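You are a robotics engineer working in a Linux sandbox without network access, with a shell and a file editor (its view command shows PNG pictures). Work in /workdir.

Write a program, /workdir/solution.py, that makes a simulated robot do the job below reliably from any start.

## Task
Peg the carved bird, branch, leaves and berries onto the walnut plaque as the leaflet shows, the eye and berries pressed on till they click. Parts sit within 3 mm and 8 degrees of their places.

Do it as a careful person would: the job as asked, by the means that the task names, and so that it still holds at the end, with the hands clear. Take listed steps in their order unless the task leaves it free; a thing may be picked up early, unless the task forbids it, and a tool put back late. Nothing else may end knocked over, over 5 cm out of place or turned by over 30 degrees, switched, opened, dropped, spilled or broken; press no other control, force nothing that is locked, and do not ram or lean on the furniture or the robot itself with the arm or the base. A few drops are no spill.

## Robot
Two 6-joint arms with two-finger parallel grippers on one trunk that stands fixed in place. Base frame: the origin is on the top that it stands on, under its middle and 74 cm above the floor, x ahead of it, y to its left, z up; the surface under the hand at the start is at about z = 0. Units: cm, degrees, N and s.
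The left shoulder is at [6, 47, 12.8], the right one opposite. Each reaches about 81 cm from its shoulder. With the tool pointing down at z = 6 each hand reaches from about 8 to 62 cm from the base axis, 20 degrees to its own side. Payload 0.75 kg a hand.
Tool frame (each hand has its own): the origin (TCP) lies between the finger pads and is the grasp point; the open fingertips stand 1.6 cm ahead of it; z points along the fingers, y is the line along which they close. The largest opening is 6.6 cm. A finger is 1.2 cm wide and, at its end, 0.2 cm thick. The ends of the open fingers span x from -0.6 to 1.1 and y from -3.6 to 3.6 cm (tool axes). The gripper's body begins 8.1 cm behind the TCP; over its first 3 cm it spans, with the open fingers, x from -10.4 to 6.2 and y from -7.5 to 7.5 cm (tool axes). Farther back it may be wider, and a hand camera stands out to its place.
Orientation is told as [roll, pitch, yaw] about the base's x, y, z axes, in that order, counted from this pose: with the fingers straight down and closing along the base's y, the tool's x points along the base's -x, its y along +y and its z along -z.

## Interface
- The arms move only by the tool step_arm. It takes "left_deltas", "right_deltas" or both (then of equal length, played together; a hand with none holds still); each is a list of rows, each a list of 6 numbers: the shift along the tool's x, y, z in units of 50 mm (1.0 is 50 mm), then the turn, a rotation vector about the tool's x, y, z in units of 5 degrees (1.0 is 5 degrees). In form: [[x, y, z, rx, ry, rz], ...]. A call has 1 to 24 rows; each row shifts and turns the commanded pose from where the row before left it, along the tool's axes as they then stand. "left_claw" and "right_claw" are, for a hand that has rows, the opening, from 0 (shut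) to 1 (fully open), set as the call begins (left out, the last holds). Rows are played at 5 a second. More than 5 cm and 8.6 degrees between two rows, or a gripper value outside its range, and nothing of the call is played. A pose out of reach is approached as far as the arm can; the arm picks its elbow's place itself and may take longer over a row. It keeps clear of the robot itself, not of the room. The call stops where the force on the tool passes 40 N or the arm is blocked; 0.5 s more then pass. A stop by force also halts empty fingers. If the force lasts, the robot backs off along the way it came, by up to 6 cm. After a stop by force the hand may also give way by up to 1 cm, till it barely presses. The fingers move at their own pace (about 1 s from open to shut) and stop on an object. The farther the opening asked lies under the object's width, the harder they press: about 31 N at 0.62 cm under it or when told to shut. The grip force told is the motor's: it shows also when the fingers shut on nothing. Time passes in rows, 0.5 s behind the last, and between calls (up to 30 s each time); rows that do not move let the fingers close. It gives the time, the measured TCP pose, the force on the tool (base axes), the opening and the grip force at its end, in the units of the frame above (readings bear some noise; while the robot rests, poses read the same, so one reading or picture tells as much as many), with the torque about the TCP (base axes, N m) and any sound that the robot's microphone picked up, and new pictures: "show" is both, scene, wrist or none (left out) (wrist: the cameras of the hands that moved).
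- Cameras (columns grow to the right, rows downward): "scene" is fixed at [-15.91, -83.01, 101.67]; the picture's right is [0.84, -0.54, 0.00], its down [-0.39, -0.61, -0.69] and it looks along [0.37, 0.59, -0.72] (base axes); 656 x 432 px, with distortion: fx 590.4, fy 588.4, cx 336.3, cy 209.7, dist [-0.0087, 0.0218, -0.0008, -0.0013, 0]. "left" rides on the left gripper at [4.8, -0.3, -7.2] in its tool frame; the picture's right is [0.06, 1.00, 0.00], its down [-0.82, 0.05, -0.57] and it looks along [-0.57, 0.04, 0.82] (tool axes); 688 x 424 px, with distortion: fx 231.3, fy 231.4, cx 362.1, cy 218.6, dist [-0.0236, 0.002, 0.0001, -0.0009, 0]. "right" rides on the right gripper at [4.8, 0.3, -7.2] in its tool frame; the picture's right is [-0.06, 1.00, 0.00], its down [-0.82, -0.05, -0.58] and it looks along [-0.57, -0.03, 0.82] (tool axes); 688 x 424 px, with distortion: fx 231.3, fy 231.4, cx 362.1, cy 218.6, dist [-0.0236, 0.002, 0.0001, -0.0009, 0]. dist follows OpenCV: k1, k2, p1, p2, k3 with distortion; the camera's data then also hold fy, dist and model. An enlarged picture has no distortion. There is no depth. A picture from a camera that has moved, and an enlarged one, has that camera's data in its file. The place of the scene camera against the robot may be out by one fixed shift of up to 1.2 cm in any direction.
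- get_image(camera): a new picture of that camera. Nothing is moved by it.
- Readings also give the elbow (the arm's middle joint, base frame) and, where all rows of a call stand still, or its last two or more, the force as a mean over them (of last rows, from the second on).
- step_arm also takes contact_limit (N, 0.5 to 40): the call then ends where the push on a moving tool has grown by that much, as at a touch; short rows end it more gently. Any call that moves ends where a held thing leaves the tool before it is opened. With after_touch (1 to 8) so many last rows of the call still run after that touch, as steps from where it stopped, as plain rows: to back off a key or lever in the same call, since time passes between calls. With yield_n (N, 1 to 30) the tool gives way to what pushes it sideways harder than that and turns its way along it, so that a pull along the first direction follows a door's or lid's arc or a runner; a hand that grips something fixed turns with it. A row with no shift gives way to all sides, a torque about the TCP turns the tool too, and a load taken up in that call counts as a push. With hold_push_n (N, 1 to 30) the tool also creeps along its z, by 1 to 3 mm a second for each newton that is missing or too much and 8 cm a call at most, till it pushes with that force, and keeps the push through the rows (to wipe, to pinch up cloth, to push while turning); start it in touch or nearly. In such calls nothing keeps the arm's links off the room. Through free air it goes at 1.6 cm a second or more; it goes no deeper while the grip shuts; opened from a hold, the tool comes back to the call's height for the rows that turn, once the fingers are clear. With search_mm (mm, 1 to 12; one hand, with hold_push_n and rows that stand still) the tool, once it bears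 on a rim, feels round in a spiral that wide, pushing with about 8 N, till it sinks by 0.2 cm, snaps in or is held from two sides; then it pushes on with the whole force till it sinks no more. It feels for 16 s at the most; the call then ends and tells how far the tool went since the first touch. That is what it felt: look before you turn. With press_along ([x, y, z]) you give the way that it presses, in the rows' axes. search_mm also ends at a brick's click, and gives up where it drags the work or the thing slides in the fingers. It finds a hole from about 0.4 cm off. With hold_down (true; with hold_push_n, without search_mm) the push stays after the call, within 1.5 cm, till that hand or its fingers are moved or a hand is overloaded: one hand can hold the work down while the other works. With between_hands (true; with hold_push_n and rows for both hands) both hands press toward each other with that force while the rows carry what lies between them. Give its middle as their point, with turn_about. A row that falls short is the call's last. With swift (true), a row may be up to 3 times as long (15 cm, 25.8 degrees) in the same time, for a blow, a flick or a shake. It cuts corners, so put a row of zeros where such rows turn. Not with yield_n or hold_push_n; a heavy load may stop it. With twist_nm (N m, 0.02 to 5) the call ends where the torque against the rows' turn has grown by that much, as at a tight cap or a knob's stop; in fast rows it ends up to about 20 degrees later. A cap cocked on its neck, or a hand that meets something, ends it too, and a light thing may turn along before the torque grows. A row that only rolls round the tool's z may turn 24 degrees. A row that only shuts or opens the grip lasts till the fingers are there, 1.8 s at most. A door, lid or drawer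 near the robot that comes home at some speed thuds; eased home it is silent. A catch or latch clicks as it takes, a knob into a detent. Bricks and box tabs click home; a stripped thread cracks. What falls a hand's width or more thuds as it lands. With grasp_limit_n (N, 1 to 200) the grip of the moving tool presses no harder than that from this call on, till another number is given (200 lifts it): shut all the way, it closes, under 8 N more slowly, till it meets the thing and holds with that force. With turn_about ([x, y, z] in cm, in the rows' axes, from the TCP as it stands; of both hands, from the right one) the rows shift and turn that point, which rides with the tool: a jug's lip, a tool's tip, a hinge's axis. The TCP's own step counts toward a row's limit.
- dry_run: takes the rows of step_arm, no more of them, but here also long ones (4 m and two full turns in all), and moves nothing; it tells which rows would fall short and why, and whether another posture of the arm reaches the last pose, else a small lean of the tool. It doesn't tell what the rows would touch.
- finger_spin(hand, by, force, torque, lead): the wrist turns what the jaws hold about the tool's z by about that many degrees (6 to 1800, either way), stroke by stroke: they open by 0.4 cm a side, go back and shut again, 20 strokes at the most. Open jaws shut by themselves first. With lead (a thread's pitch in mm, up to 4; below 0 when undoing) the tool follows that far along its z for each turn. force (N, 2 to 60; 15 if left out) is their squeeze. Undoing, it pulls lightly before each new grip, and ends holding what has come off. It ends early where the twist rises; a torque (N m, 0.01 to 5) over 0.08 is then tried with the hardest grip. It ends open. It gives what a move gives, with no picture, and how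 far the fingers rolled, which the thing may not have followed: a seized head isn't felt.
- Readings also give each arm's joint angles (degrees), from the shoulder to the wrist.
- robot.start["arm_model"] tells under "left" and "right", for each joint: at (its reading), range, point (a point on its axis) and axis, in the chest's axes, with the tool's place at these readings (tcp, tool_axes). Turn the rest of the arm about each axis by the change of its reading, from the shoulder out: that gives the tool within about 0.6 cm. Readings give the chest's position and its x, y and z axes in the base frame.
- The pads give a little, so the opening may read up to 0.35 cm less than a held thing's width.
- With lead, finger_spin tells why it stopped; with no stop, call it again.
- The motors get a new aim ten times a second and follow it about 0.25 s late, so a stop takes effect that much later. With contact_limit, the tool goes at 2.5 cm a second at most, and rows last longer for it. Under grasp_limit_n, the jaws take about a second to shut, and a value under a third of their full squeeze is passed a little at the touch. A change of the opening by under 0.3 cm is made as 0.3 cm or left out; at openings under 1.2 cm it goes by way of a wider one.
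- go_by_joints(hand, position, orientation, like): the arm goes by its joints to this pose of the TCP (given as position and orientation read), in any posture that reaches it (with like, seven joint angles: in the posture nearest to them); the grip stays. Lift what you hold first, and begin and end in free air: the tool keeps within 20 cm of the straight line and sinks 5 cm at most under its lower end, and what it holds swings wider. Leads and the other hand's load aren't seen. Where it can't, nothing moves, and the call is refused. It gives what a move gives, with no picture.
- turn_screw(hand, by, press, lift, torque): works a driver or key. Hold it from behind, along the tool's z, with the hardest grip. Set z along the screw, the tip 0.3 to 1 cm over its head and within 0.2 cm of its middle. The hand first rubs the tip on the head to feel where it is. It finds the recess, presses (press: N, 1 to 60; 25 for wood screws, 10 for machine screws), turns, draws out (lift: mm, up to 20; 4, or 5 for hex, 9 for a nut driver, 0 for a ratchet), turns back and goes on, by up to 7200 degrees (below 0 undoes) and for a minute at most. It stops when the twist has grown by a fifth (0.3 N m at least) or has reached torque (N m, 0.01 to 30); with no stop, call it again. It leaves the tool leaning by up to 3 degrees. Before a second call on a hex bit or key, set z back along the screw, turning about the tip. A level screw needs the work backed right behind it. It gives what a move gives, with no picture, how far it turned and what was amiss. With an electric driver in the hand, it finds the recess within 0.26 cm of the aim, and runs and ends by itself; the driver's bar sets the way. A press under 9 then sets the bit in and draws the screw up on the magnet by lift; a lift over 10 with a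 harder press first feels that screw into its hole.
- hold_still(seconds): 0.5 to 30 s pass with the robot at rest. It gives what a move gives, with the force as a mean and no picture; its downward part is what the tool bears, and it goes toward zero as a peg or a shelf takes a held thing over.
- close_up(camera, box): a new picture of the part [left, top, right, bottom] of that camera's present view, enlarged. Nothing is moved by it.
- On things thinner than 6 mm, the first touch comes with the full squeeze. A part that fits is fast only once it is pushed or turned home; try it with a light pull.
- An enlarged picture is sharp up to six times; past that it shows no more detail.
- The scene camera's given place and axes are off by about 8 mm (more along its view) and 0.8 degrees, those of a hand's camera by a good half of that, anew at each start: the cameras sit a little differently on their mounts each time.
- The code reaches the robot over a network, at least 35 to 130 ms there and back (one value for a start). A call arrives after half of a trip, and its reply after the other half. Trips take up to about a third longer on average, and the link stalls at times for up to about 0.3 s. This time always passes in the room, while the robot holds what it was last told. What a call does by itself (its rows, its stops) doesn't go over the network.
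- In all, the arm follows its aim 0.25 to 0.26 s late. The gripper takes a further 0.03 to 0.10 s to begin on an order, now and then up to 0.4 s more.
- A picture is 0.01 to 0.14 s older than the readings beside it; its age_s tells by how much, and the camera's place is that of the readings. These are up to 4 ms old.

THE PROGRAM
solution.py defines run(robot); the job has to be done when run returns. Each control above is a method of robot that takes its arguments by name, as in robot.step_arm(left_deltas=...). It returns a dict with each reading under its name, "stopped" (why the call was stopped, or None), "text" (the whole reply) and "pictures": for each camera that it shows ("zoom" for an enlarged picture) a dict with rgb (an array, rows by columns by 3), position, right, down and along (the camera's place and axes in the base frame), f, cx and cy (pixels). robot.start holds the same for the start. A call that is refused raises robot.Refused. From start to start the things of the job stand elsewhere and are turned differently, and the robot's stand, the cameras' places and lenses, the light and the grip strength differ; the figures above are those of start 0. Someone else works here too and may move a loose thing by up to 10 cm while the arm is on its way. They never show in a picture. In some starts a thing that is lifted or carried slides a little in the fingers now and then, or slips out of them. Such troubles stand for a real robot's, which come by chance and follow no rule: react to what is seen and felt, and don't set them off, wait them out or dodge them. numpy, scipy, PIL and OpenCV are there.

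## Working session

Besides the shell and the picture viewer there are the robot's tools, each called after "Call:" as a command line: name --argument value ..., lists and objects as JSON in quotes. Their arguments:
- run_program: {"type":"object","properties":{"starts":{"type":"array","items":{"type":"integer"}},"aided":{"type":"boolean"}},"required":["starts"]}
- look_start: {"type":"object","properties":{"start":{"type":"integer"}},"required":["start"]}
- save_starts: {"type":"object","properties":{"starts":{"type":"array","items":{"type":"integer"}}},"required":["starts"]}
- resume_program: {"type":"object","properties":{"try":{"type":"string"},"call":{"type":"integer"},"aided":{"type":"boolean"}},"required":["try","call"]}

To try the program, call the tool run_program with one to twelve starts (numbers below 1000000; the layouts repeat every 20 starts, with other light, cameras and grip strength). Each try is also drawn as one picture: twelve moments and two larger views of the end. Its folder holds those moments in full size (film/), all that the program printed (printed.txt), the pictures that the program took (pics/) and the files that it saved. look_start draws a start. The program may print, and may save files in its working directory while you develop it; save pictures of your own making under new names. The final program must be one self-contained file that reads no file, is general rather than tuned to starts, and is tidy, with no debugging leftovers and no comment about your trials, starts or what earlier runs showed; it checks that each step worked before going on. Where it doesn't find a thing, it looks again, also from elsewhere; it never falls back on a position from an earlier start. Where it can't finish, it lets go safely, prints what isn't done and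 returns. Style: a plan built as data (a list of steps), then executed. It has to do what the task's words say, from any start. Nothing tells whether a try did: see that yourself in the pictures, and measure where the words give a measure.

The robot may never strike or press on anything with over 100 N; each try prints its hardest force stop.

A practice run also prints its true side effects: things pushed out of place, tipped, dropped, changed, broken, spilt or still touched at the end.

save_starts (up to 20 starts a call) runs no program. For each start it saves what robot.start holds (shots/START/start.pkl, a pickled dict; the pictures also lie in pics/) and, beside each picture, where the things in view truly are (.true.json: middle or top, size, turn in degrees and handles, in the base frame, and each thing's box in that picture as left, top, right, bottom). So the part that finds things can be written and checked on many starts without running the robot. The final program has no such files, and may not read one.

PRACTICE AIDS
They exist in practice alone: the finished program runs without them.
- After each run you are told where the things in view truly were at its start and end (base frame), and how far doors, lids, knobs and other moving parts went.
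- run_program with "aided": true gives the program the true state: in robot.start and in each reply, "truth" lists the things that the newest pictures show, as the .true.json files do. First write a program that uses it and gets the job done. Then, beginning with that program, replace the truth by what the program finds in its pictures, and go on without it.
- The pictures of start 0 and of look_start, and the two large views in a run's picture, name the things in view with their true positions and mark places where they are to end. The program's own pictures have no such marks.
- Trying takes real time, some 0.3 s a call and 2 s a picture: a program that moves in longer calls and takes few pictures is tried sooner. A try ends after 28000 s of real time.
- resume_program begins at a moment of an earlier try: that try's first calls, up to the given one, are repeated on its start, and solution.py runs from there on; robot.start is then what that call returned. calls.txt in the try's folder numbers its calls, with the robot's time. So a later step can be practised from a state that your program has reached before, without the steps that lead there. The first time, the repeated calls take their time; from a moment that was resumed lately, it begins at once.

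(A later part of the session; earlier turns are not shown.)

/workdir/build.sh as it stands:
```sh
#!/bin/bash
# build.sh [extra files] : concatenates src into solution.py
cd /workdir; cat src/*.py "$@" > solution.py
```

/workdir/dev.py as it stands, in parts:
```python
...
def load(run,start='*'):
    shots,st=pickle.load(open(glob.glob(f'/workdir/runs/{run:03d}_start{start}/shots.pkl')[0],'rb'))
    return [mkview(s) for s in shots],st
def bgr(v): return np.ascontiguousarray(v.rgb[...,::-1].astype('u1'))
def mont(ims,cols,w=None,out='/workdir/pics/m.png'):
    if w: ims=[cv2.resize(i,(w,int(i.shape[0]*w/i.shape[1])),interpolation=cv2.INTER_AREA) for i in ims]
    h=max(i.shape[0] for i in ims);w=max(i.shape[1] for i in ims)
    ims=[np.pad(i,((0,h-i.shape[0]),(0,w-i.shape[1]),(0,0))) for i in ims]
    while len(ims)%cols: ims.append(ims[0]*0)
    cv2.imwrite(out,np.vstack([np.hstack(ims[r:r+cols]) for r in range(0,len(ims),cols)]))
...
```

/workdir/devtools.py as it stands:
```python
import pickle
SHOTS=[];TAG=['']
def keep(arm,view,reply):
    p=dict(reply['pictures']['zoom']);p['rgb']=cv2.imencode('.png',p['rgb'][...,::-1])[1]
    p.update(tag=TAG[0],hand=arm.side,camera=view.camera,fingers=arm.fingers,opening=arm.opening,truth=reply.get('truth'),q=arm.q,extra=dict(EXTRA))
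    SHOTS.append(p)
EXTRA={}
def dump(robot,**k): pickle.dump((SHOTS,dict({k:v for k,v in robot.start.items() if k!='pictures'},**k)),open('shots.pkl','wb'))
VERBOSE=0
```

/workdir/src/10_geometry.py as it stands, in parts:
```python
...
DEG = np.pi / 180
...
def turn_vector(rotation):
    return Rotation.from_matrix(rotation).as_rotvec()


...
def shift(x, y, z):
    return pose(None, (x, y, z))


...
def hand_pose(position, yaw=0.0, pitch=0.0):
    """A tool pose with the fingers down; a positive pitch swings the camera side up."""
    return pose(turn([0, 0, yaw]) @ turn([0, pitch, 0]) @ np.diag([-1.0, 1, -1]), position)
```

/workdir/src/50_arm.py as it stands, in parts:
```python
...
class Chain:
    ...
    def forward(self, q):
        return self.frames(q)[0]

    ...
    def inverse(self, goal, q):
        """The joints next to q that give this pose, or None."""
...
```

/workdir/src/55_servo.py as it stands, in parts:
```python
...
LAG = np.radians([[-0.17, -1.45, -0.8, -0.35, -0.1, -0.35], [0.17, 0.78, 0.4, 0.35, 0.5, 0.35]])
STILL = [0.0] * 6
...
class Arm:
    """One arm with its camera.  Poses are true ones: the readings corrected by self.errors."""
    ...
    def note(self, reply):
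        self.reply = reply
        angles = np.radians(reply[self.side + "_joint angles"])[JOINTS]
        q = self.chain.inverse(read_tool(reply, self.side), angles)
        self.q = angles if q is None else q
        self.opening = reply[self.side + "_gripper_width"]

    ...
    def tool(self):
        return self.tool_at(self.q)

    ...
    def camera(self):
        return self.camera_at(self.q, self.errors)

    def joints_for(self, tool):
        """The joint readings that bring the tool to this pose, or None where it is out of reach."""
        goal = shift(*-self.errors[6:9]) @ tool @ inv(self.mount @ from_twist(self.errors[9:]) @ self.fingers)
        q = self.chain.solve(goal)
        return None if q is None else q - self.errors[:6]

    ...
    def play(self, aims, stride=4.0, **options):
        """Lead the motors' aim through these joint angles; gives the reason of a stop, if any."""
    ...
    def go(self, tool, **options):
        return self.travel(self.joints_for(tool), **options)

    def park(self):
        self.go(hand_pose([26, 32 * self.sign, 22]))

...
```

View /workdir/start0/pics/000_scene.png

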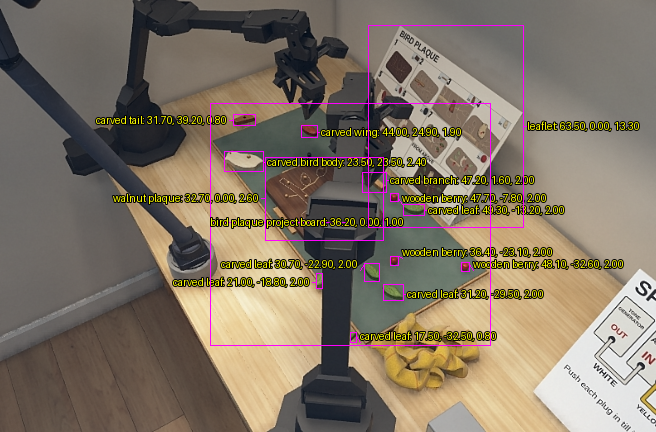

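```bash
cd /workdir && ls shots shots/0 shots/0/pics; cat shots/0/pics/*scene*.true.json | head -c 3500; cat e3.py; cat e5.py; cat summ.py | head -30
```

```text
shots:
0
1
10
11
12
13
14
15
16
17
18
19
2
3
4
5
6
7
8
9

shots/0:
pics
start.pkl

shots/0/pics:
000_left.json
000_left.png
000_left.true.json
000_right.json
000_right.png
000_right.true.json
000_scene.json
000_scene.png
000_scene.true.json
{"time_s": 0.0, "things": [{"name": "carved branch", "centre": [47.2, 1.6, 2.0], "size": [11.4, 3.5, 1.6], "yaw": 81.0, "tilt": 0, "foot_top_z": [1.2, 2.8], "box": [362, 172, 386, 192]}, {"name": "carved bird body", "centre": [23.5, 23.5, 2.4], "size": [6.4, 9.1, 2.3], "yaw": 16.0, "tilt": 0, "foot_top_z": [1.2, 3.5], "box": [224, 151, 263, 171]}, {"name": "carved tail", "centre": [31.7, 39.2, 0.8], "size": [3.9, 5.0, 1.5], "yaw": -74.0, "tilt": 180, "foot_top_z": [0.0, 1.5], "box": [233, 114, 255, 125]}, {"name": "carved wing", "centre": [44.0, 24.9, 1.9], "size": [3.3, 5.2, 1.4], "yaw": 171.0, "tilt": 0, "foot_top_z": [1.2, 2.6], "box": [301, 125, 317, 137]}, {"name": "carved leaf", "centre": [21.0, -18.8, 2.0], "size": [4.9, 2.3, 1.5], "yaw": 28.0, "tilt": 0, "foot_top_z": [1.2, 2.7], "box": [316, 273, 322, 288]}, {"name": "carved leaf", "centre": [30.7, -22.9, 2.0], "size": [4.9, 2.3, 1.5], "yaw": 92.0, "tilt": 0, "foot_top_z": [1.2, 2.7], "box": [364, 263, 379, 281]}, {"name": "carved leaf", "centre": [17.5, -32.5, 0.8], "size": [4.9, 2.3, 1.5], "yaw": -14.0, "tilt": 0, "foot_top_z": [0.0, 1.5], "box": [350, 332, 356, 342]}, {"name": "carved leaf", "centre": [31.2, -29.5, 2.0], "size": [4.9, 2.3, 1.5], "yaw": -70.0, "tilt": 0, "foot_top_z": [1.2, 2.7], "box": [383, 284, 403, 300]}, {"name": "carved leaf", "centre": [49.3, -13.2, 2.0], "size": [4.9, 2.3, 1.5], "yaw": 136.0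, "tilt": 0, "foot_top_z": [1.2, 2.7], "box": [403, 204, 424, 215]}, {"name": "eye bead", "centre": [38.9, 16.5, 1.7], "size": [1.0, 1.0, 1.0], "yaw": -70.0, "tilt": 0, "foot_top_z": [1.2, 2.2]}, {"name": "wooden berry", "centre": [47.7, -7.8, 2.0], "size": [1.6, 1.6, 1.6], "yaw": 60.0, "tilt": 0, "foot_top_z": [1.2, 2.8], "box": [390, 193, 398, 201]}, {"name": "wooden berry", "centre": [36.4, -23.1, 2.0], "size": [1.6, 1.6, 1.6], "yaw": -151.0, "tilt": 0, "foot_top_z": [1.2, 2.8], "box": [390, 256, 398, 265]}, {"name": "wooden berry", "centre": [48.1, -32.6, 2.0], "size": [1.6, 1.6, 1.6], "yaw": 175.0, "tilt": 0, "foot_top_z": [1.2, 2.8], "box": [461, 262, 469, 271]}, {"name": "walnut plaque", "centre": [32.7, 0.0, 2.6], "size": [26.0, 19.0, 2.7], "yaw": -90.0, "tilt": 0, "foot_top_z": [1.2, 3.9], "box": [265, 157, 383, 240]}, {"name": "bird plaque project board", "centre": [36.2, 0.0, 1.0], "size": [72.0, 32.0, 2.0], "yaw": -90.0, "tilt": 0, "foot_top_z": [0.0, 2.0], "box": [210, 103, 490, 345]}, {"name": "leaflet", "centre": [63.5, 0.0, 13.3], "size": [42.0, 19.3, 26.5], "yaw": -90.0, "tilt": 0, "foot_top_z": [0.0, 26.5], "box": [368, 25, 523, 227]}]}def eye_pose(a,target,dist,yaw,pitch,high):
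    """tool pose such that target appears above the fingertips in the picture"""
    T=hand_pose([0,0,0],yaw,pitch);T[:3,3]=target-T[:3,:3]@np.array([high,0,dist]);return T
def orbit(a,target,half,tag,pitches=(-30,0,25),n=6,dist=5):
    TAG[0]=tag
    for i,pitch in enumerate(pitches):
        rad=np.arctan2(target[1]-47*a.sign,target[0]-6)
        ys=np.linspace(-160,160,n)[::(1 if i%2 else -1)]+(i-1)*10
        for y in ys:
            T=eye_pose(a,target,dist+(2 if pitch<-20 else 0),rad+y*DEG,pitch*DEG,0)
            if a.joints_for(T) is None: continue
            a.go(T);a.look([target],half)
    a.go(shift(0,0,10)@a.tool) if a.joints_for(shift(0,0,10)@a.tool) is not None else None
def run(robot):
    arms=L,R=[Arm(robot,s) for s in('left','right')]
    TAG[0]='cal';P=calibrate(arms)
    tr={}
    for s in SHOTS:
        for t in s['truth']: tr[(t['name'],tuple(t['centre']))]=t
    for t in robot.start['truth']: tr[(t['name'],tuple(t['centre']))]=t
    def pick(name,f): 
        c=[t for t in tr.values() if t['name']==name and f(t)];return np.array(c[0]['centre']) if c else None
    for a,name,f,half,tag,n in[(L,'carved branch',lambda t:t['centre'][1]>10,6.5,'branch',5),(R,'carved leaf',lambda t:t['tilt']==0 and 22<t['centre'][0]<40 and t['centre'][1]>-28,3,'leaf',5),
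        (R,'carved leaf',lambda t:t['tilt']>150,3,'leafunder',4),(R,'wooden berry',lambda t:t['tilt']==0 and t['centre'][0]<43,1.3,'berry',3),(R,'wooden berry',lambda t:t['tilt']>60,1.3,'berryside',5)]:
        c=pick(name,f)
        if c is not None:
            print(tag,c);a.go(hand_pose(c*[.85,1,0]+[0,0,15]));orbit(a,c,half,tag,n=n);a.park()
    if 'leafunder' in [s['tag'] for s in SHOTS]:
      for a,p,tag in[(L,(-8.3,0),'pegleaf'),(L,(-5,-6.8),'pegberry'),(L,(-2.5,-3),'peground')]:
        a.go(hand_pose([28,10,15]));orbit(a,apply(P,[*p,.5]),1.2,tag,pitches=(-35,25),n=3,dist=3.5)
    dump(robot,plaque=P)
def run(robot):
    print([l for l in robot.start['text'].split('\n') if not l.startswith(('left','chest'))])
import json,pickle
for s in range(3,20):
    t=json.load(open(f'shots/{s}/pics/000_scene.true.json'))['things']
    d=pickle.load(open(f'shots/{s}/start.pkl','rb'))
    print('== start',s,d['left_position'],d['right_position'],d['arm_model']['left']['point'][1], d['pictures']['scene']['position'], d['pictures']['left']['f'])
    out=[]
    for x in t:
        n=x['name'].split()[-1]
        if 'size' not in x: out.append(str(x)); continue
        if n in('board','leaflet','plaque') and x['centre'][1]==0 and x['yaw']==-90 and x['centre'][0] in (32.7,36.2,63.5): continue
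        out.append(f"{n} {x['centre'][0]},{x['centre'][1]},{x['centre'][2]} y{x['yaw']:.0f}"+(f" T{x['tilt']}" if x['tilt'] else ''))
    print('   ',' | '.join(out))
```

```bash
cd /workdir && cat > e6.py <<'EOF'
def nudge(a,goal,log=True,rest=1,**o):
    q=a.joints_for(goal);mv=q-a.q
    aim=np.where(abs(mv)<.02*DEG,a.aim,q+np.where(mv>0,a.lag[1],a.lag[0]));b=a.q
    a.play([aim]*rest,**o);moved=a.q-b;seen=a.aim-a.q
    a.lag[1]=np.where((moved>.03*DEG)&(mv>0),seen,np.maximum(a.lag[1],seen))
    a.lag[0]=np.where((moved<-.03*DEG)&(mv<0),seen,np.minimum(a.lag[0],seen))
    e=(a.tool[:3,3]-goal[:3,3])*10
    if log: print(np.round(e,2),'rot',np.round(turn_vector(a.tool[:3,:3]@goal[:3,:3].T)/DEG,2),'mv',np.round(moved/DEG,2),'lag',np.round(seen/DEG,2))
def run(robot):
    np.set_printoptions(linewidth=200,suppress=True)
    arms=L,R=[Arm(robot,s) for s in('left','right')]
    for a in arms:a.park();a.lag=LAG.copy()
    for p,yaw,pitch in[((37,-7,7),-40,0),((33,8,7),70,-25),((26,-3,7),10,0)]:
        print(p)
        G=hand_pose(p,yaw*DEG,pitch*DEG)
        R.go(shift(0,0,5)@G)
        for z in(3,2,1.5,1.2,.9,.6,.3,0,0,0,-.3,-.6):
            nudge(R,shift(0,0,z)@G)
        R.go(shift(0,0,8)@G)
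    print(R.reply['text'])
EOF
./build.sh devtools.py e6.py
```

```text
(no output)
```

Call:
run_program --starts '[0]'

```text
start 0: the program ran to its end; ended at 51 s after 44 calls; force stops 0; side effects: none; picture: runs/017_start0/film.png
truly, at the start (base frame, cm): carved branch middle [47.2, 1.6, 2.0], turned 81.0 degrees; carved bird body middle [23.5, 23.5, 2.4], turned 16.0 degrees; carved tail middle [31.7, 39.2, 0.8], turned -74.0 degrees; carved wing middle [44.0, 24.9, 1.9], turned 171.0 degrees; carved leaf middle [21.0, -18.8, 2.0], turned 28.0 degrees; carved leaf middle [30.7, -22.9, 2.0], turned 92.0 degrees; carved leaf middle [17.5, -32.5, 0.8], turned -14.0 degrees; carved leaf middle [31.2, -29.5, 2.0], turned -70.0 degrees; carved leaf middle [49.3, -13.2, 2.0], turned 136.0 degrees; eye bead middle [38.9, 16.5, 1.7], turned -70.0 degrees; wooden berry middle [47.7, -7.8, 2.0], turned 60.0 degrees; wooden berry middle [36.4, -23.1, 2.0], turned -151.0 degrees; wooden berry middle [48.1, -32.6, 2.0], turned 175.0 degrees; walnut plaque middle [32.7, 0.0, 2.6], turned -90.0 degrees; bird plaque project board middle [36.2, 0.0, 1.0], turned -90.0 degrees; leaflet middle [63.5, 0.0, 13.3], turned -90.0 degrees
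truly, at the end (base frame, cm): carved branch middle [47.2, 1.6, 2.0], turned 81.0 degrees; carved bird body middle [23.5, 23.5, 2.4], turned 16.0 degrees; carved tail middle [31.7, 39.2, 0.8], turned -74.0 degrees; carved wing middle [44.0, 24.9, 1.9], turned 171.0 degrees; carved leaf middle [21.0, -18.8, 2.0], turned 28.0 degrees; carved leaf middle [30.7, -22.9, 2.0], turned 92.0 degrees; carved leaf middle [17.5, -32.5, 0.8], turned -14.0 degrees; carved leaf middle [31.2, -29.5, 2.0], turned -70.0 degrees; carved leaf middle [49.3, -13.2, 2.0], turned 136.0 degrees; eye bead middle [38.9, 16.5, 1.7], turned -70.0 degrees; wooden berry middle [47.7, -7.8, 2.0], turned 60.0 degrees; wooden berry middle [36.4, -23.1, 2.0], turned -151.0 degrees; wooden berry middle [48.1, -32.6, 2.0], turned 175.0 degrees; walnut plaque middle [32.7, 0.0, 2.6], turned -90.0 degrees; bird plaque project board middle [36.2, 0.0, 1.0], turned -90.0 degrees; leaflet middle [63.5, 0.0, 13.3], turned -90.0 degrees
2]
[ 2.3  1.4 -0.7] rot [ 0.13 -0.24  0.02] mv [-0.04  0.48  0.34  0.05 -1.63 -0.47] lag [ 0.22 -0.19  0.79  0.35 -0.33  0.02]
[-1.  -0.1 -3. ] rot [-0.22 -0.02 -0.04] mv [ 0.24 -0.08  1.08 -0.08 -0.6   0.31] lag [ 0.08 -2.7   0.61  0.58 -0.19 -0.04]
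(26, -3, 7)
[-0.2 -0.6 -2.1] rot [ 0.1   0.02 -0.1 ] mv [-0.11  0.04  2.78  0.69 -3.81 -0.23] lag [-0.11 -0.11  0.07  0.48  0.33 -0.03]
[-0.1 -0.2  1.8] rot [ 0.3   0.05 -0.1 ] mv [-0.04  0.27  0.76  0.12 -1.19 -0.07] lag [ 0.16  0.2  -0.07 -0.09  0.39  0.04]
[ 0.8 -1.2  0.1] rot [-0.39 -0.07 -0.1 ] mv [ 0.02  0.65  0.25 -0.41 -0.32  0.12] lag [ 0.22  0.12  0.08  0.1  -0.05 -0.01]
[0.2 1.2 0.7] rot [ 0.23 -0.16 -0.1 ] mv [ 0.11  0.1   0.32  0.18 -1.02  0.06] lag [ 0.17  0.11  0.23  0.49  0.06 -0.14]
[-0.   0.2  0.5] rot [ 0.23 -0.16 -0.1 ] mv [-0.03 -0.01  0.66  0.   -0.65 -0.03] lag [-0.14  0.29  0.03  0.49  0.32 -0.22]
[-0.2 -0.4 -1.2] rot [-0.21  0.06 -0.1 ] mv [-0.02  0.49  0.11  0.02 -0.1  -0.02] lag [-0.15  0.15  0.03  0.47  0.21 -0.28]
[-0.4 -0.7  0.9] rot [-0.33  0.15 -0.1 ] mv [-0.    0.08  0.05  0.03  0.01 -0.01] lag [-0.14  0.1   0.28  0.44 -0.39 -0.33]
[1.4 1.5 1.1] rot [ 0.45 -0.22  0.3 ] mv [-0.08  0.12  0.36 -0.01 -1.34 -0.48] lag [-0.06  0.13  0.46  0.08 -0.13  0.1 ]
[ 0.1 -1.4 -1.4] rot [-0.1  -0.02  0.3 ] mv [ 0.01 -0.07  0.61 -0.04  0.04  0.03] lag [0.23 0.21 0.03 0.1  0.62 0.51]
[-0.9 -3.4 -1.9] rot [-0.87  0.35 -0.1 ] mv [ 0.    0.18 -0.2   0.02  0.88  0.39] lag [ 0.29  0.12 -0.31  0.08 -0.04  0.52]
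[-0.3  0.2  0.5] rot [ 0.03 -0.2  -0.2 ] mv [ 0.16  0.01  0.1  -0.13 -1.17  0.31] lag [ 0.19  0.21 -0.02  0.21 -0.09  0.21]
[-0.5  1.5  1.3] rot [ 0.3   0.05 -0.1 ] mv [-0.05  0.26  0.    0.35 -0.4  -0.26] lag [-0.11  0.23  0.21  0.27 -0.12  0.07]
time_s: 51.4
left_position: [25.64, 32.4, 22.21]
left_orientation: [-0.4, -0.9, 0.0]
left_contact_force: [2.0, -0.5, -0.9]
left_torque: [-0.01, 0.01, -0.01]
left_gripper_width: 6.61
left_finger_force: 0.1
left_joint angles: [36.7, -22.2, 0.0, 113.5, -0.1, 87.8, 36.7]
left_elbow: [1.3, 50.51, 42.8]
right_position: [26.27, -3.07, 14.57]
right_orientation: [-0.7, 0.1, 10.3]
right_contact_force: [-2.6, -2.2, -9.1]
right_torque: [0.4, -0.07, -0.06]
right_gripper_width: 6.61
right_finger_force: 0.1
right_joint angles: [65.4, 26.5, 0.0, 68.2, -0.3, 85.9, 55.0]
right_elbow: [13.8, -29.98, 37.01]
right joints allow a turn about the tool's z of: [120.0, -230.0]
chest position: [0.01, -0.01, 12.77]
chest axes: [[1.0, 0.0, 0.0], [0.0, 1.0, 0.0], [0.0, 0.0, 1.0]]
```

```bash
cd /workdir && head -27 runs/017_start0/printed.txt
```

```text
(37, -7, 7)
[ 2.3 -0.2  0.9] rot [-0.12 -0.29  0.  ] mv [ 0.07  0.06  2.92 -0.42 -3.27  0.03] lag [ 0.28 -1.62  0.86 -0.09 -0.31  0.46]
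[-0.7 -0.3 -5.6] rot [-0.69  0.58 -0.5 ] mv [ 0.12  1.02  1.46  0.35 -1.49  0.56] lag [ 0.26  0.    1.11  0.26 -0.68  0.  ]
[-0.7 -0.8 -6.9] rot [-0.52  0.31  0.2 ] mv [ 0.01 -0.01  1.24 -0.12 -1.53 -0.66] lag [ 0.24 -2.17  0.71 -0.06 -0.34 -0.14]
[2.2 2.9 1.9] rot [ 0.4  -0.46  0.  ] mv [ 0.01 -0.17 -0.85 -0.05 -0.19  0.22] lag [-0.22 -2.41 -0.01  0.33 -0.29 -0.01]
[-0.2 -0.   1.6] rot [ 0.08 -0.06 -0.1 ] mv [-0.03 -0.28  1.13  0.12 -0.35  0.04] lag [-0.23 -2.22  0.7   0.29 -0.37 -0.05]
[ 0.9 -2.   0.4] rot [-0.04 -0.36  0.  ] mv [-0.12 -0.05  0.91 -0.31 -0.95 -0.14] lag [-0.11  0.39  0.11  0.2   0.02 -0.06]
[-1.  -0.9 -0.9] rot [-0.09  0.21 -0.1 ] mv [ 0.08  0.45  0.07  0.43 -0.13  0.08] lag [ 0.28  0.48 -0.36  0.13  0.06 -0.01]
[-1.4 -1.1 -2. ] rot [-0.47  0.53  0.  ] mv [ 0.01  0.5  -0.07  0.02  0.06 -0.09] lag [ 0.29  0.23 -0.32 -0.06 -0.42  0.08]
[0.6 1.8 0.6] rot [ 0.54 -0.45  0.  ] mv [ 0.08 -0.42  0.23 -0.16 -1.2   0.12] lag [ 0.2  -2.04 -0.08 -0.08  0.28  0.06]
[-0.4 -0.4  0.2] rot [ 0.01 -0.14  0.1 ] mv [-0.03 -0.03  0.13 -0.08  0.5  -0.11] lag [-0.16  0.44 -0.64 -0.02  0.71  0.03]
[-0.1 -0.5 -0.6] rot [-0.29  0.12 -0.  ] mv [-0.04  0.52 -0.16  0.02  0.04  0.06] lag [-0.16  0.29 -0.48  0.17 -0.02  0.09]
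[1.1 1.2 1.7] rot [ 0.17 -0.27 -0.1 ] mv [ 0.02  0.04  0.07 -0.02 -0.71  0.13] lag [-0.18  0.25  0.29  0.23 -0.08 -0.  ]
(33, 8, 7)
[-0.4  0.1 -0.7] rot [-0.31  0.02  0.06] mv [-0.04  0.02  2.92 -0.23 -3.19  0.02] lag [-0.26 -2.28  0.67  0.15 -0.56 -0.14]
[-0.  -0.8 -4.1] rot [ 0.   -0.29 -0.13] mv [-0.01  0.11  2.51 -0.11 -3.05  0.02] lag [-0.33  0.31 -0.25  0.58  0.4  -0.33]
[ 0.5 -1.2 -0.9] rot [ 0.06  0.17 -0.02] mv [-0.24  0.17  0.02  0.67 -0.01 -0.53] lag [-0.16  0.42 -0.85  0.3   0.88 -0.04]
[-0.8  0.3 -2.3] rot [-0.25  0.19 -0.06] mv [ 0.25  0.58 -0.26 -0.29 -0.05  0.38] lag [ 0.12  0.1  -0.63  0.18  0.14 -0.14]
[-0.5  1.2  0.1] rot [0.12 0.05 0.04] mv [-0.02 -0.01  0.25  0.15 -0.63 -0.21] lag [-0.23 -2.44  0.04  0.2   0.05 -0.11]
[ 0.8 -0.3  0.9] rot [0.12 0.05 0.04] mv [-0.2  -0.06  0.54  0.13 -0.47 -0.28] lag [-0.1  -2.38  0.1  -0.02 -0.04  0.18]
[ 0.9 -0.5  0.6] rot [ 0.06 -0.12  0.06] mv [ 0.04  0.13  0.42 -0.19 -0.57  0.03] lag [ 0.21  0.19  0.04 -0.02 -0.02  0.39]
[-0.6  0.5  1.9] rot [ 0.06 -0.12  0.16] mv [ 0.18  0.14  0.08 -0.03 -0.22  0.08] lag [ 0.12  0.3   0.2   0.26 -0.23  0.48]
[-1.2  0.5 -0.6] rot [ 0.06  0.17 -0.22] mv [ 0.03  0.15  0.2   0.09 -0.23  0.4 ] lag [-0.21  0.26  0.17  0.23 -0.21  0.17]
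[ 0.4 -1.2  1.3] rot [-0.53  0.29 -0.26] mv [-0.18  0.09 -0.71 -0.18  1.21 -0.02] lag [-0.15 -2.51  0.05  0.13 -0.31 -0.12]
[ 2.3  1.4 -0.7] rot [ 0.13 -0.24  0.02] mv [-0.04  0.48  0.34  0.05 -1.63 -0.47] lag [ 0.22 -0.19  0.79  0.35 -0.33  0.02]
[-1.  -0.1 -3. ] rot [-0.22 -0.02 -0.04] mv [ 0.24 -0.08  1.08 -0.08 -0.6   0.31] lag [ 0.08 -2.7   0.61  0.58 -0.19 -0.04]
(26, -3, 7)
```

```bash
cd /workdir && cat > e7.py <<'EOF'
def run(robot):
    np.set_printoptions(linewidth=200,suppress=True)
    arms=L,R=[Arm(robot,s) for s in('left','right')]
    for a in arms:a.park()
    log=[]
    G=hand_pose((37,-7,9),-40*DEG,0)
    R.go(shift(0,0,3)@G);R.go(G)
    C=R.chain.forward(R.aim)
    for d,n in[((0,0,-.05),50),((.05,0,0),30),((-.05,0,0),30),((0,.05,0),30),((0,-.05,0),30),((0,0,.1),40),((0,0,-.1),50)]:
        for i in range(n):
            r=[*(C[:3,:3].T@d/5),0,0,0];C=shift(*d)@C
            R.note(robot.step_arm(right_deltas=[r]));log.append((C,R.q,R.tool,R.chain.inverse(C,R.q),R.reply['right_contact_force'],R.reply['time_s']))
    pickle.dump(log,open('log.pkl','wb'))
EOF
./build.sh devtools.py e7.py
cat > plot.py <<'EOF'
import cv2,numpy as np
def plot(series,out='/workdir/pics/m.png',w=1400,h=130):
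    ims=[]
    for name,ys in series:
        ys=[np.asarray(y,float) for y in ys];im=np.full((h,w,3),255,'u1');lo=min(y.min() for y in ys);hi=max(y.max() for y in ys)+1e-9
        for y,c in zip(ys,[(0,0,200),(0,150,0),(200,0,0),(0,0,0),(150,0,150),(0,150,150)]):
            p=np.c_[np.linspace(60,w-5,len(y)),h-5-(y-lo)/(hi-lo)*(h-10)];cv2.polylines(im,[(p*16).astype('i4')],False,c,1,cv2.LINE_AA,4)
        cv2.putText(im,f'{hi:.2f}',(0,12),0,.4,(0,0,0));cv2.putText(im,f'{lo:.2f}',(0,h-3),0,.4,(0,0,0));cv2.putText(im,name,(0,h//2),0,.45,(0,0,0));im[-1]=150;ims.append(im)
    cv2.imwrite(out,np.vstack(ims))
EOF
```

```text
(no output)
```

Call:
run_program --starts '[0]'

```text
start 0: the program ran to its end; ended at 204 s after 264 calls; force stops 0; side effects: pl ground is still touched; picture: runs/018_start0/film.png
truly, at the start (base frame, cm): carved branch middle [47.2, 1.6, 2.0], turned 81.0 degrees; carved bird body middle [23.5, 23.5, 2.4], turned 16.0 degrees; carved tail middle [31.7, 39.2, 0.8], turned -74.0 degrees; carved wing middle [44.0, 24.9, 1.9], turned 171.0 degrees; carved leaf middle [21.0, -18.8, 2.0], turned 28.0 degrees; carved leaf middle [30.7, -22.9, 2.0], turned 92.0 degrees; carved leaf middle [17.5, -32.5, 0.8], turned -14.0 degrees; carved leaf middle [31.2, -29.5, 2.0], turned -70.0 degrees; carved leaf middle [49.3, -13.2, 2.0], turned 136.0 degrees; eye bead middle [38.9, 16.5, 1.7], turned -70.0 degrees; wooden berry middle [47.7, -7.8, 2.0], turned 60.0 degrees; wooden berry middle [36.4, -23.1, 2.0], turned -151.0 degrees; wooden berry middle [48.1, -32.6, 2.0], turned 175.0 degrees; walnut plaque middle [32.7, 0.0, 2.6], turned -90.0 degrees; bird plaque project board middle [36.2, 0.0, 1.0], turned -90.0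 degrees; leaflet middle [63.5, 0.0, 13.3], turned -90.0 degrees
truly, at the end (base frame, cm): carved branch middle [47.2, 1.6, 2.0], turned 81.0 degrees; carved bird body middle [23.5, 23.5, 2.4], turned 16.0 degrees; carved tail middle [31.7, 39.2, 0.8], turned -74.0 degrees; carved wing middle [44.0, 24.9, 1.9], turned 171.0 degrees; carved leaf middle [21.0, -18.8, 2.0], turned 27.0 degrees; carved leaf middle [30.7, -22.9, 2.0], turned 92.0 degrees; carved leaf middle [17.5, -32.5, 0.8], turned -14.0 degrees; carved leaf middle [31.2, -29.5, 2.0], turned -70.0 degrees; carved leaf middle [49.3, -13.2, 2.0], turned 136.0 degrees; eye bead middle [38.9, 16.5, 1.7], turned -70.0 degrees; wooden berry middle [47.7, -7.8, 2.0], turned 60.0 degrees; wooden berry middle [36.4, -23.1, 2.0], turned -151.0 degrees; wooden berry middle [48.1, -32.6, 2.0], turned 175.0 degrees; bird plaque project board middle [36.2, 0.0, 1.0], turned -90.0 degrees; walnut plaque middle [32.7, 0.0, 2.6], turned -90.0 degrees; leaflet middle [63.5, 0.0, 13.3], turned -90.0 degrees
```

```bash
cd /workdir && cat > t.py <<'EOF'
from dev import *
from plot import plot
log=pickle.load(open('runs/018_start0/log.pkl','rb'))
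C,q,T,aim,F,t=map(np.array,zip(*log))
S=[('xyz'[i],[C[:,i,3]*10,T[:,i,3]*10]) for i in range(3)]
S+=[('q%d'%i,[aim[:,i]/DEG,q[:,i]/DEG]) for i in range(6)]
plot(S,h=125)
EOF
python3 t.py
```

```text
(no output)
```

View /workdir/pics/m.png

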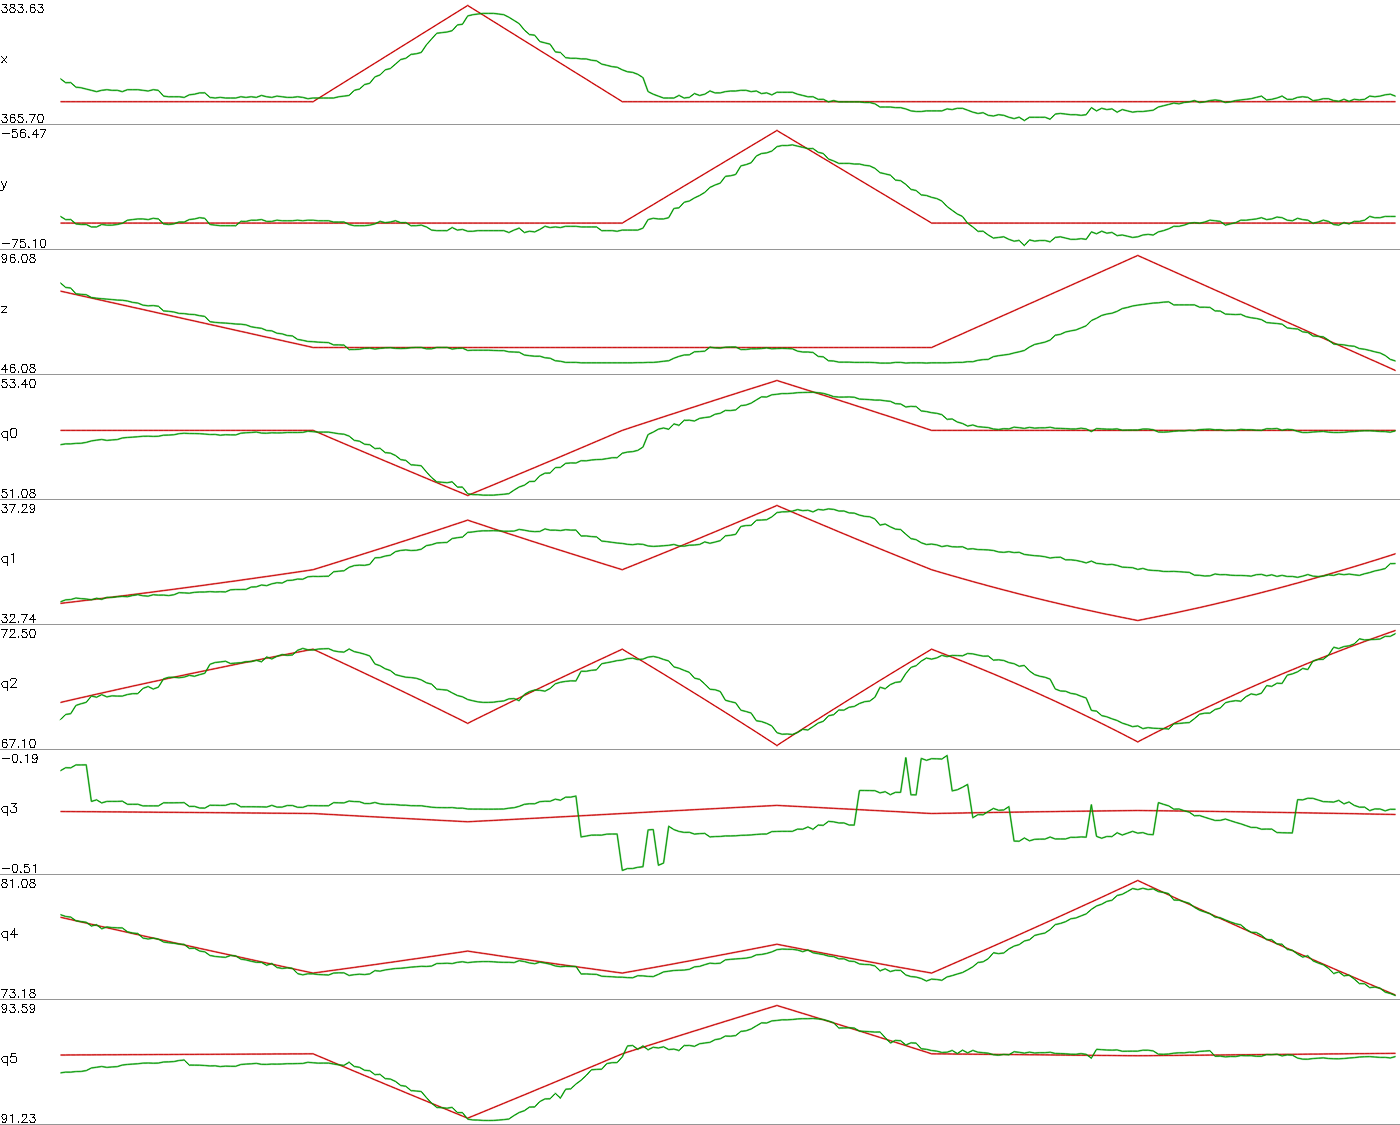

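```bash
cd /workdir && cat > t.py <<'EOF'
from dev import *
log=pickle.load(open('runs/018_start0/log.pkl','rb'))
C,q,T,aim,F,t=map(np.array,zip(*log))
for i in list(range(0,30)): print(np.round((T[i,:3,3]-C[i,:3,3])*10,1),np.round((aim[i]-q[i])/DEG,2),np.round((q[i]-q[i-1])/DEG,2),F[i],round(t[i]-t[i-1],2))
EOF
python3 t.py
cat > e8.py <<'EOF'
def cart(a,d,n=1,rest=0,**o):
    C=a.chain.forward(a.aim);r=[*(C[:3,:3].T@d/5/n),0,0,0]
    a.note(a.robot.step_arm(**{a.side+'_deltas':[r]*n+[STILL]*rest},**o));a.aim=a.chain.inverse(shift(*d)@C,a.aim)
def run(robot):
    np.set_printoptions(linewidth=200,suppress=True)
    arms=L,R=[Arm(robot,s) for s in('left','right')]
    for a in arms:a.park()
    for p,yaw,pitch in[((37,-7,8),-40,0),((33,8,8),70,-25),((26,-3,8),10,0),((40,-9,8),60,0)]:
      for gain,dz,n in[(.7,.15,1),(.7,.15,3),(.5,.08,1)]:
        G=hand_pose(p,yaw*DEG,pitch*DEG)
        R.go(shift(0,0,5)@G);R.go(shift(0,0,2)@G);E=[]
        for i in range(14):
            e=(G[:3,3]-R.tool[:3,3]);E.append(-e*10)
            cart(R,np.r_[gain*e[:2],-dz],n)
        E=np.array(E);print(p,gain,dz,n,'rms',np.round(np.sqrt((E[4:,:2]**2).sum(1).mean()),2),np.round(np.linalg.norm(E[:,:2],axis=1),1),'dz',np.round(-np.diff(E[:,2]),1)[:6])
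      E=[]
      for i in range(8):
            cart(R,np.zeros(3));E.append(R.tool[:3,3]*10)
      print('still',np.round(np.diff(E,axis=0),1).tolist())
EOF
./build.sh devtools.py e8.py
```

```text
[3.6 1.1 3.5] [ 0.29 -0.07  0.81 -0.11 -0.18  0.37] [-0.28 -1.52 -4.04  0.11  5.55 -0.33] [3.9 4.4 7.1] -195.6
[3.  0.6 2.1] [ 0.27 -0.11  0.62 -0.12 -0.14  0.35] [ 0.02  0.07  0.24  0.01 -0.12  0.02] [5.1 5.1 6.5] 0.7
[3.  0.6 2.3] [ 0.27 -0.1   0.64 -0.12 -0.17  0.35] [ 0.    0.01  0.03 -0.   -0.05  0.  ] [3.9 3.2 5.6] 0.8
[ 2.3 -0.1  0.3] [ 0.26 -0.14  0.3  -0.13 -0.    0.34] [ 0.01  0.06  0.39  0.01 -0.25  0.01] [5.3 5.6 5.6] 0.7
[ 2.2 -0.2  0.6] [ 0.26 -0.09  0.28 -0.13 -0.03  0.34] [ 0.   -0.02  0.07 -0.   -0.05  0.  ] [3.4 4.1 4.3] 0.8
[ 2.  -0.2  0.9] [ 0.24 -0.05  0.27 -0.13 -0.05  0.32] [ 0.02 -0.02  0.07  0.   -0.05  0.02] [3.4 3.1 4.5] 0.8
[ 1.8 -0.6  0.2] [ 0.21  0.01  0.03 -0.03  0.12  0.27] [ 0.03 -0.03  0.29 -0.1  -0.26  0.05] [6.2 7.7 5.7] 0.7
[ 1.6 -0.6  0.4] [ 0.2  -0.03  0.14 -0.03 -0.05  0.25] [ 0.02  0.06 -0.05  0.    0.09  0.02] [1.  1.  2.7] 0.8
[ 1.8 -0.2  0.7] [ 0.18  0.04  0.08 -0.02  0.15  0.24] [ 0.01 -0.05  0.12 -0.01 -0.27  0.01] [3.6 4.6 6.1] 0.7
[ 1.9 -0.3  1. ] [ 0.2  -0.02  0.23 -0.03 -0.05  0.26] [-0.02  0.08 -0.1   0.    0.12 -0.02] [3.7 4.4 5.1] 0.8
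[ 1.8 -0.3  1.3] [ 0.19  0.01  0.24 -0.03 -0.09  0.25] [ 0.01 -0.    0.04  0.   -0.04  0.01] [3.8 3.6 4.7] 0.7
[ 1.8 -0.2  1.6] [ 0.19  0.01  0.3  -0.03 -0.15  0.24] [ 0.01  0.03 -0.01  0.   -0.02  0.01] [2.6 1.6 4.3] 0.8
[ 1.6 -0.   2. ] [ 0.15  0.02  0.36 -0.03 -0.22  0.21] [ 0.03  0.01 -0.    0.   -0.01  0.03] [1.8 0.4 2.9] 0.7
[1.9 0.5 2.2] [ 0.14  0.06  0.34 -0.02 -0.04  0.2 ] [ 0.01 -0.01  0.08 -0.01 -0.26  0.01] [3.2 3.9 5.5] 0.8
[1.9 0.6 2.1] [ 0.14  0.04  0.36 -0.02 -0.03  0.19] [ 0.01  0.05  0.04 -0.   -0.08  0.01] [4.3 5.3 6. ] 0.7
[1.9 0.7 2.3] [ 0.13  0.03  0.41 -0.02 -0.08  0.19] [ 0.01  0.03  0.    0.   -0.04  0.01] [3.6 4.4 5.3] 0.8
[1.8 0.7 1.9] [ 0.12  0.1   0.21 -0.02  0.15  0.17] [ 0.01 -0.04  0.25 -0.   -0.31  0.01] [4.5 4.4 5.7] 0.7
[1.7 0.6 2.1] [ 0.12  0.14  0.18 -0.02  0.14  0.17] [ 0.   -0.01  0.08 -0.   -0.07  0.  ] [2.8 3.9 5.3] 0.8
[1.9 0.8 2.7] [ 0.12  0.11  0.34 -0.02  0.    0.18] [-0.    0.05 -0.11  0.    0.06 -0.  ] [3.1 4.7 5.9] 0.8
[1.8 0.7 2.9] [ 0.12  0.15  0.31 -0.02 -0.01  0.18] [ 0.   -0.01  0.08 -0.   -0.07  0.  ] [3.2 3.8 5.3] 0.7
[ 0.9 -0.1  1.4] [ 0.1   0.18 -0.03 -0.03  0.11  0.15] [ 0.02  0.    0.39  0.01 -0.19  0.02] [5.6 5.9 5.9] 0.8
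[ 0.8 -0.2  1.7] [ 0.1   0.22 -0.05 -0.03  0.09  0.15] [ 0.   -0.02  0.07 -0.   -0.05  0.  ] [4.5 4.9 5.4] 0.7
[ 0.8 -0.1  1.9] [ 0.09  0.22  0.   -0.03  0.04  0.15] [ 0.01  0.03  0.    0.   -0.03  0.01] [-1.6 -1.3  4.6] 0.8
[0.8 0.2 1.8] [ 0.07  0.16  0.08 -0.03  0.02  0.12] [ 0.02  0.08 -0.03  0.   -0.06  0.02] [-0.5 -0.9  3.6] 0.7
[0.7 0.2 2.2] [ 0.06  0.2   0.1  -0.03 -0.03  0.12] [ 0.01 -0.01  0.03  0.   -0.03  0.01] [-1.1 -0.4  4.9] 0.8
[1.1 0.6 2.4] [ 0.06  0.24  0.07 -0.02  0.16  0.22] [-0.   -0.01  0.08 -0.01 -0.27 -0.1 ] [1.1 2.6 5.5] 0.7
[1.2 0.7 2.8] [ 0.07  0.23  0.16 -0.02  0.07  0.22] [-0.    0.04 -0.04 -0.    0.01 -0.  ] [3.4 4.4 5.3] 0.8
[1.4 0.9 2.8] [ 0.07  0.25  0.13 -0.01  0.18  0.22] [-0.    0.01  0.08 -0.   -0.19 -0.  ] [2.4 3.9 6.1] 0.7
[1.4 0.8 3. ] [ 0.07  0.27  0.12 -0.01  0.16  0.23] [-0.01 -0.    0.06 -0.   -0.06 -0.01] [2.  3.5 6.3] 0.8
[ 0.7 -0.2  1.2] [ 0.08  0.29 -0.25 -0.02  0.33  0.24] [-0.01  0.02  0.43  0.01 -0.24 -0.01] [2.6 5.2 6.2] 0.7
```

Call:
run_program --starts '[0]'

```text
start 0: the program ran to its end; ended at 211 s after 226 calls; force stops 0; side effects: none; picture: runs/019_start0/film.png
truly, at the start (base frame, cm): carved branch middle [47.2, 1.6, 2.0], turned 81.0 degrees; carved bird body middle [23.5, 23.5, 2.4], turned 16.0 degrees; carved tail middle [31.7, 39.2, 0.8], turned -74.0 degrees; carved wing middle [44.0, 24.9, 1.9], turned 171.0 degrees; carved leaf middle [21.0, -18.8, 2.0], turned 28.0 degrees; carved leaf middle [30.7, -22.9, 2.0], turned 92.0 degrees; carved leaf middle [17.5, -32.5, 0.8], turned -14.0 degrees; carved leaf middle [31.2, -29.5, 2.0], turned -70.0 degrees; carved leaf middle [49.3, -13.2, 2.0], turned 136.0 degrees; eye bead middle [38.9, 16.5, 1.7], turned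 -70.0 degrees; wooden berry middle [47.7, -7.8, 2.0], turned 60.0 degrees; wooden berry middle [36.4, -23.1, 2.0], turned -151.0 degrees; wooden berry middle [48.1, -32.6, 2.0], turned 175.0 degrees; walnut plaque middle [32.7, 0.0, 2.6], turned -90.0 degrees; bird plaque project board middle [36.2, 0.0, 1.0], turned -90.0 degrees; leaflet middle [63.5, 0.0, 13.3], turned -90.0 degrees
truly, at the end (base frame, cm): carved branch middle [47.2, 1.6, 2.0], turned 81.0 degrees; carved bird body middle [23.5, 23.5, 2.4], turned 16.0 degrees; carved tail middle [31.7, 39.2, 0.8], turned -74.0 degrees; carved wing middle [44.0, 24.9, 1.9], turned 171.0 degrees; carved leaf middle [21.0, -18.8, 2.0], turned 28.0 degrees; carved leaf middle [30.7, -22.9, 2.0], turned 92.0 degrees; carved leaf middle [31.2, -29.5, 2.0], turned -70.0 degrees; carved leaf middle [49.3, -13.2, 2.0], turned 136.0 degrees; eye bead middle [38.9, 16.5, 1.7], turned -70.0 degrees; wooden berry middle [47.7, -7.8, 2.0], turned 60.0 degrees; wooden berry middle [36.4, -23.1, 2.0], turned -151.0 degrees; wooden berry middle [48.1, -32.6, 2.0], turned 175.0 degrees; bird plaque project board middle [36.2, 0.0, 1.0], turned -90.0 degrees; walnut plaque middle [32.7, 0.0, 2.6], turned -90.0 degrees; leaflet middle [63.5, 0.0, 13.3], turned -90.0 degrees; duster middle [28.5, -44.2, 1.9], its own corners [[37.2, -44.5, 0.1], [25.9, -50.6, 0.1], [28.7, -39.4, 0.1], [34.9, -42.9, 3.6]], 17% lying open
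(37, -7, 8) 0.7 0.15 1 rms 0.54 [2.2 0.9 0.1 1.1 0.7 0.4 0.3 0.2 0.7 0.8 0.3 0.4 0.7 0.5] dz [3.  1.5 2.7 0.3 0.9 0.7]
(37, -7, 8) 0.7 0.15 3 rms 0.61 [0.7 0.7 0.5 0.8 0.6 0.6 0.6 0.8 0.8 0.6 0.6 0.6 0.3 0.4] dz [1.9 1.1 2.3 1.4 2.  0.8]
(37, -7, 8) 0.5 0.08 1 rms 1.32 [1.7 1.6 1.9 2.1 1.8 1.6 1.2 0.9 0.4 0.2 0.6 0.9 1.9 2. ] dz [1.8 2.  1.4 1.9 1.4 0.5]
still [[-0.3, -0.3, -0.2], [0.0, 0.0, -0.2], [-0.1, -0.1, -0.3], [-0.0, -0.1, -0.3], [-0.1, -0.0, -0.2], [0.0, -0.1, -0.2], [-0.1, -0.1, -0.1]]
(33, 8, 8) 0.7 0.15 1 rms 1.0 [2.8 3.  0.6 0.5 1.3 1.8 1.7 0.7 0.8 0.4 0.4 0.3 0.7 0.7] dz [7.4 1.6 1.  0.1 0.4 1.3]
(33, 8, 8) 0.7 0.15 3 rms 0.87 [1.4 0.7 0.9 0.4 0.5 0.6 1.1 1.  1.  0.6 0.6 1.2 1.2 0.4] dz [-0.4 -0.1 -0.4  0.6  0.4  3.5]
(33, 8, 8) 0.5 0.08 1 rms 1.16 [1.9 2.2 2.1 2.  0.7 0.7 1.  0.9 1.7 2.1 1.2 1.2 0.6 0.5] dz [ 0.2 -0.1 -0.3 -3.2 -0.1 -0.3]
still [[-0.0, -0.1, -0.2], [-0.2, 0.4, -0.0], [0.1, -0.1, -0.1], [0.0, -0.1, -0.2], [0.0, -0.1, -0.1], [0.1, -0.1, -0.1], [-0.1, -0.4, -0.2]]
(26, -3, 8) 0.7 0.15 1 rms 1.42 [1.6 1.8 2.2 1.6 1.6 0.8 0.6 1.9 3.  0.6 1.  0.9 0.9 0.8] dz [2.1 2.7 2.7 2.8 1.2 2.5]
(26, -3, 8) 0.7 0.15 3 rms 1.05 [2.9 3.2 2.2 0.7 0.3 1.7 2.6 0.3 0.4 0.6 0.4 0.4 0.5 0.4] dz [ 5.3  2.9  2.1  0.7 -0.2  0.3]
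(26, -3, 8) 0.5 0.08 1 rms 1.13 [2.7 2.6 2.8 2.5 2.2 0.3 0.4 0.4 1.3 1.3 1.7 0.7 0.6 0.8] dz [ 3.   3.2  1.3  0.7  0.3 -0. ]
still [[0.0, -0.1, -0.2], [0.0, -0.1, 0.0], [0.0, 0.0, -0.2], [-0.1, -0.1, -0.2], [0.0, -0.1, -0.1], [0.1, -0.2, -0.3], [-0.1, -0.1, -0.2]]
(40, -9, 8) 0.7 0.15 1 rms 1.21 [2.3 2.6 2.7 0.8 0.9 1.5 2.2 1.3 1.2 0.9 0.7 0.6 0.7 1. ] dz [3.9 3.6 1.9 0.  0.1 0.2]
(40, -9, 8) 0.7 0.15 3 rms 0.9 [3.1 3.6 1.7 0.4 0.7 1.  1.9 0.9 0.9 0.1 0.2 0.4 1.  0.1] dz [ 4.2  2.6  0.9  1.5 -0.   0.3]
(40, -9, 8) 0.5 0.08 1 rms 1.08 [4.2 3.8 2.4 1.9 1.3 1.3 0.6 0.4 0.3 0.4 1.  1.6 1.9 0.5] dz [ 4.9  0.4  0.7  0.6 -0.1  1. ]
still [[0.0, -0.2, -0.2], [-0.3, -0.3, -0.1], [-0.0, -0.0, -0.2], [-0.1, -0.1, -0.1], [-0.0, -0.1, -0.2], [-0.1, -0.0, 0.1], [-0.1, 0.0, -0.2]]
```

```bash
cd /workdir && cat > t.py <<'EOF'
from dev import *
ims=[]
for st in (7,16):
    vs,_=load(900,st);vs=[v for v in vs if v.tag=='survey'];print(len(vs),[(v.hand,np.round(v.camera[:3,3]),np.round(v.camera[:3,2],2)) for v in vs] if st==7 else '',vs[0].rgb.shape,vs[0].f)
    ims+=[bgr(v) for v in vs]
mont(ims,4,450)
EOF
python3 t.py
```

```text
8 [('left', array([42., 16., 26.]), array([ 0.54,  0.06, -0.84])), ('left', array([36., 33., 30.]), array([ 0.55, -0.16, -0.82])), ('left', array([22., 33., 30.]), array([ 0.52, -0.25, -0.81])), ('left', array([20., 17., 31.]), array([ 0.26, -0.33, -0.91])), ('right', array([ 42., -16.,  25.]), array([ 0.53, -0.08, -0.84])), ('right', array([ 35., -32.,  29.]), array([ 0.55,  0.14, -0.82])), ('right', array([ 20., -32.,  29.]), array([ 0.53,  0.23, -0.82])), ('right', array([ 19., -16.,  30.]), array([ 0.27,  0.32, -0.91]))] (420, 688, 3) 251.6
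8  (420, 688, 3) 251.6
```

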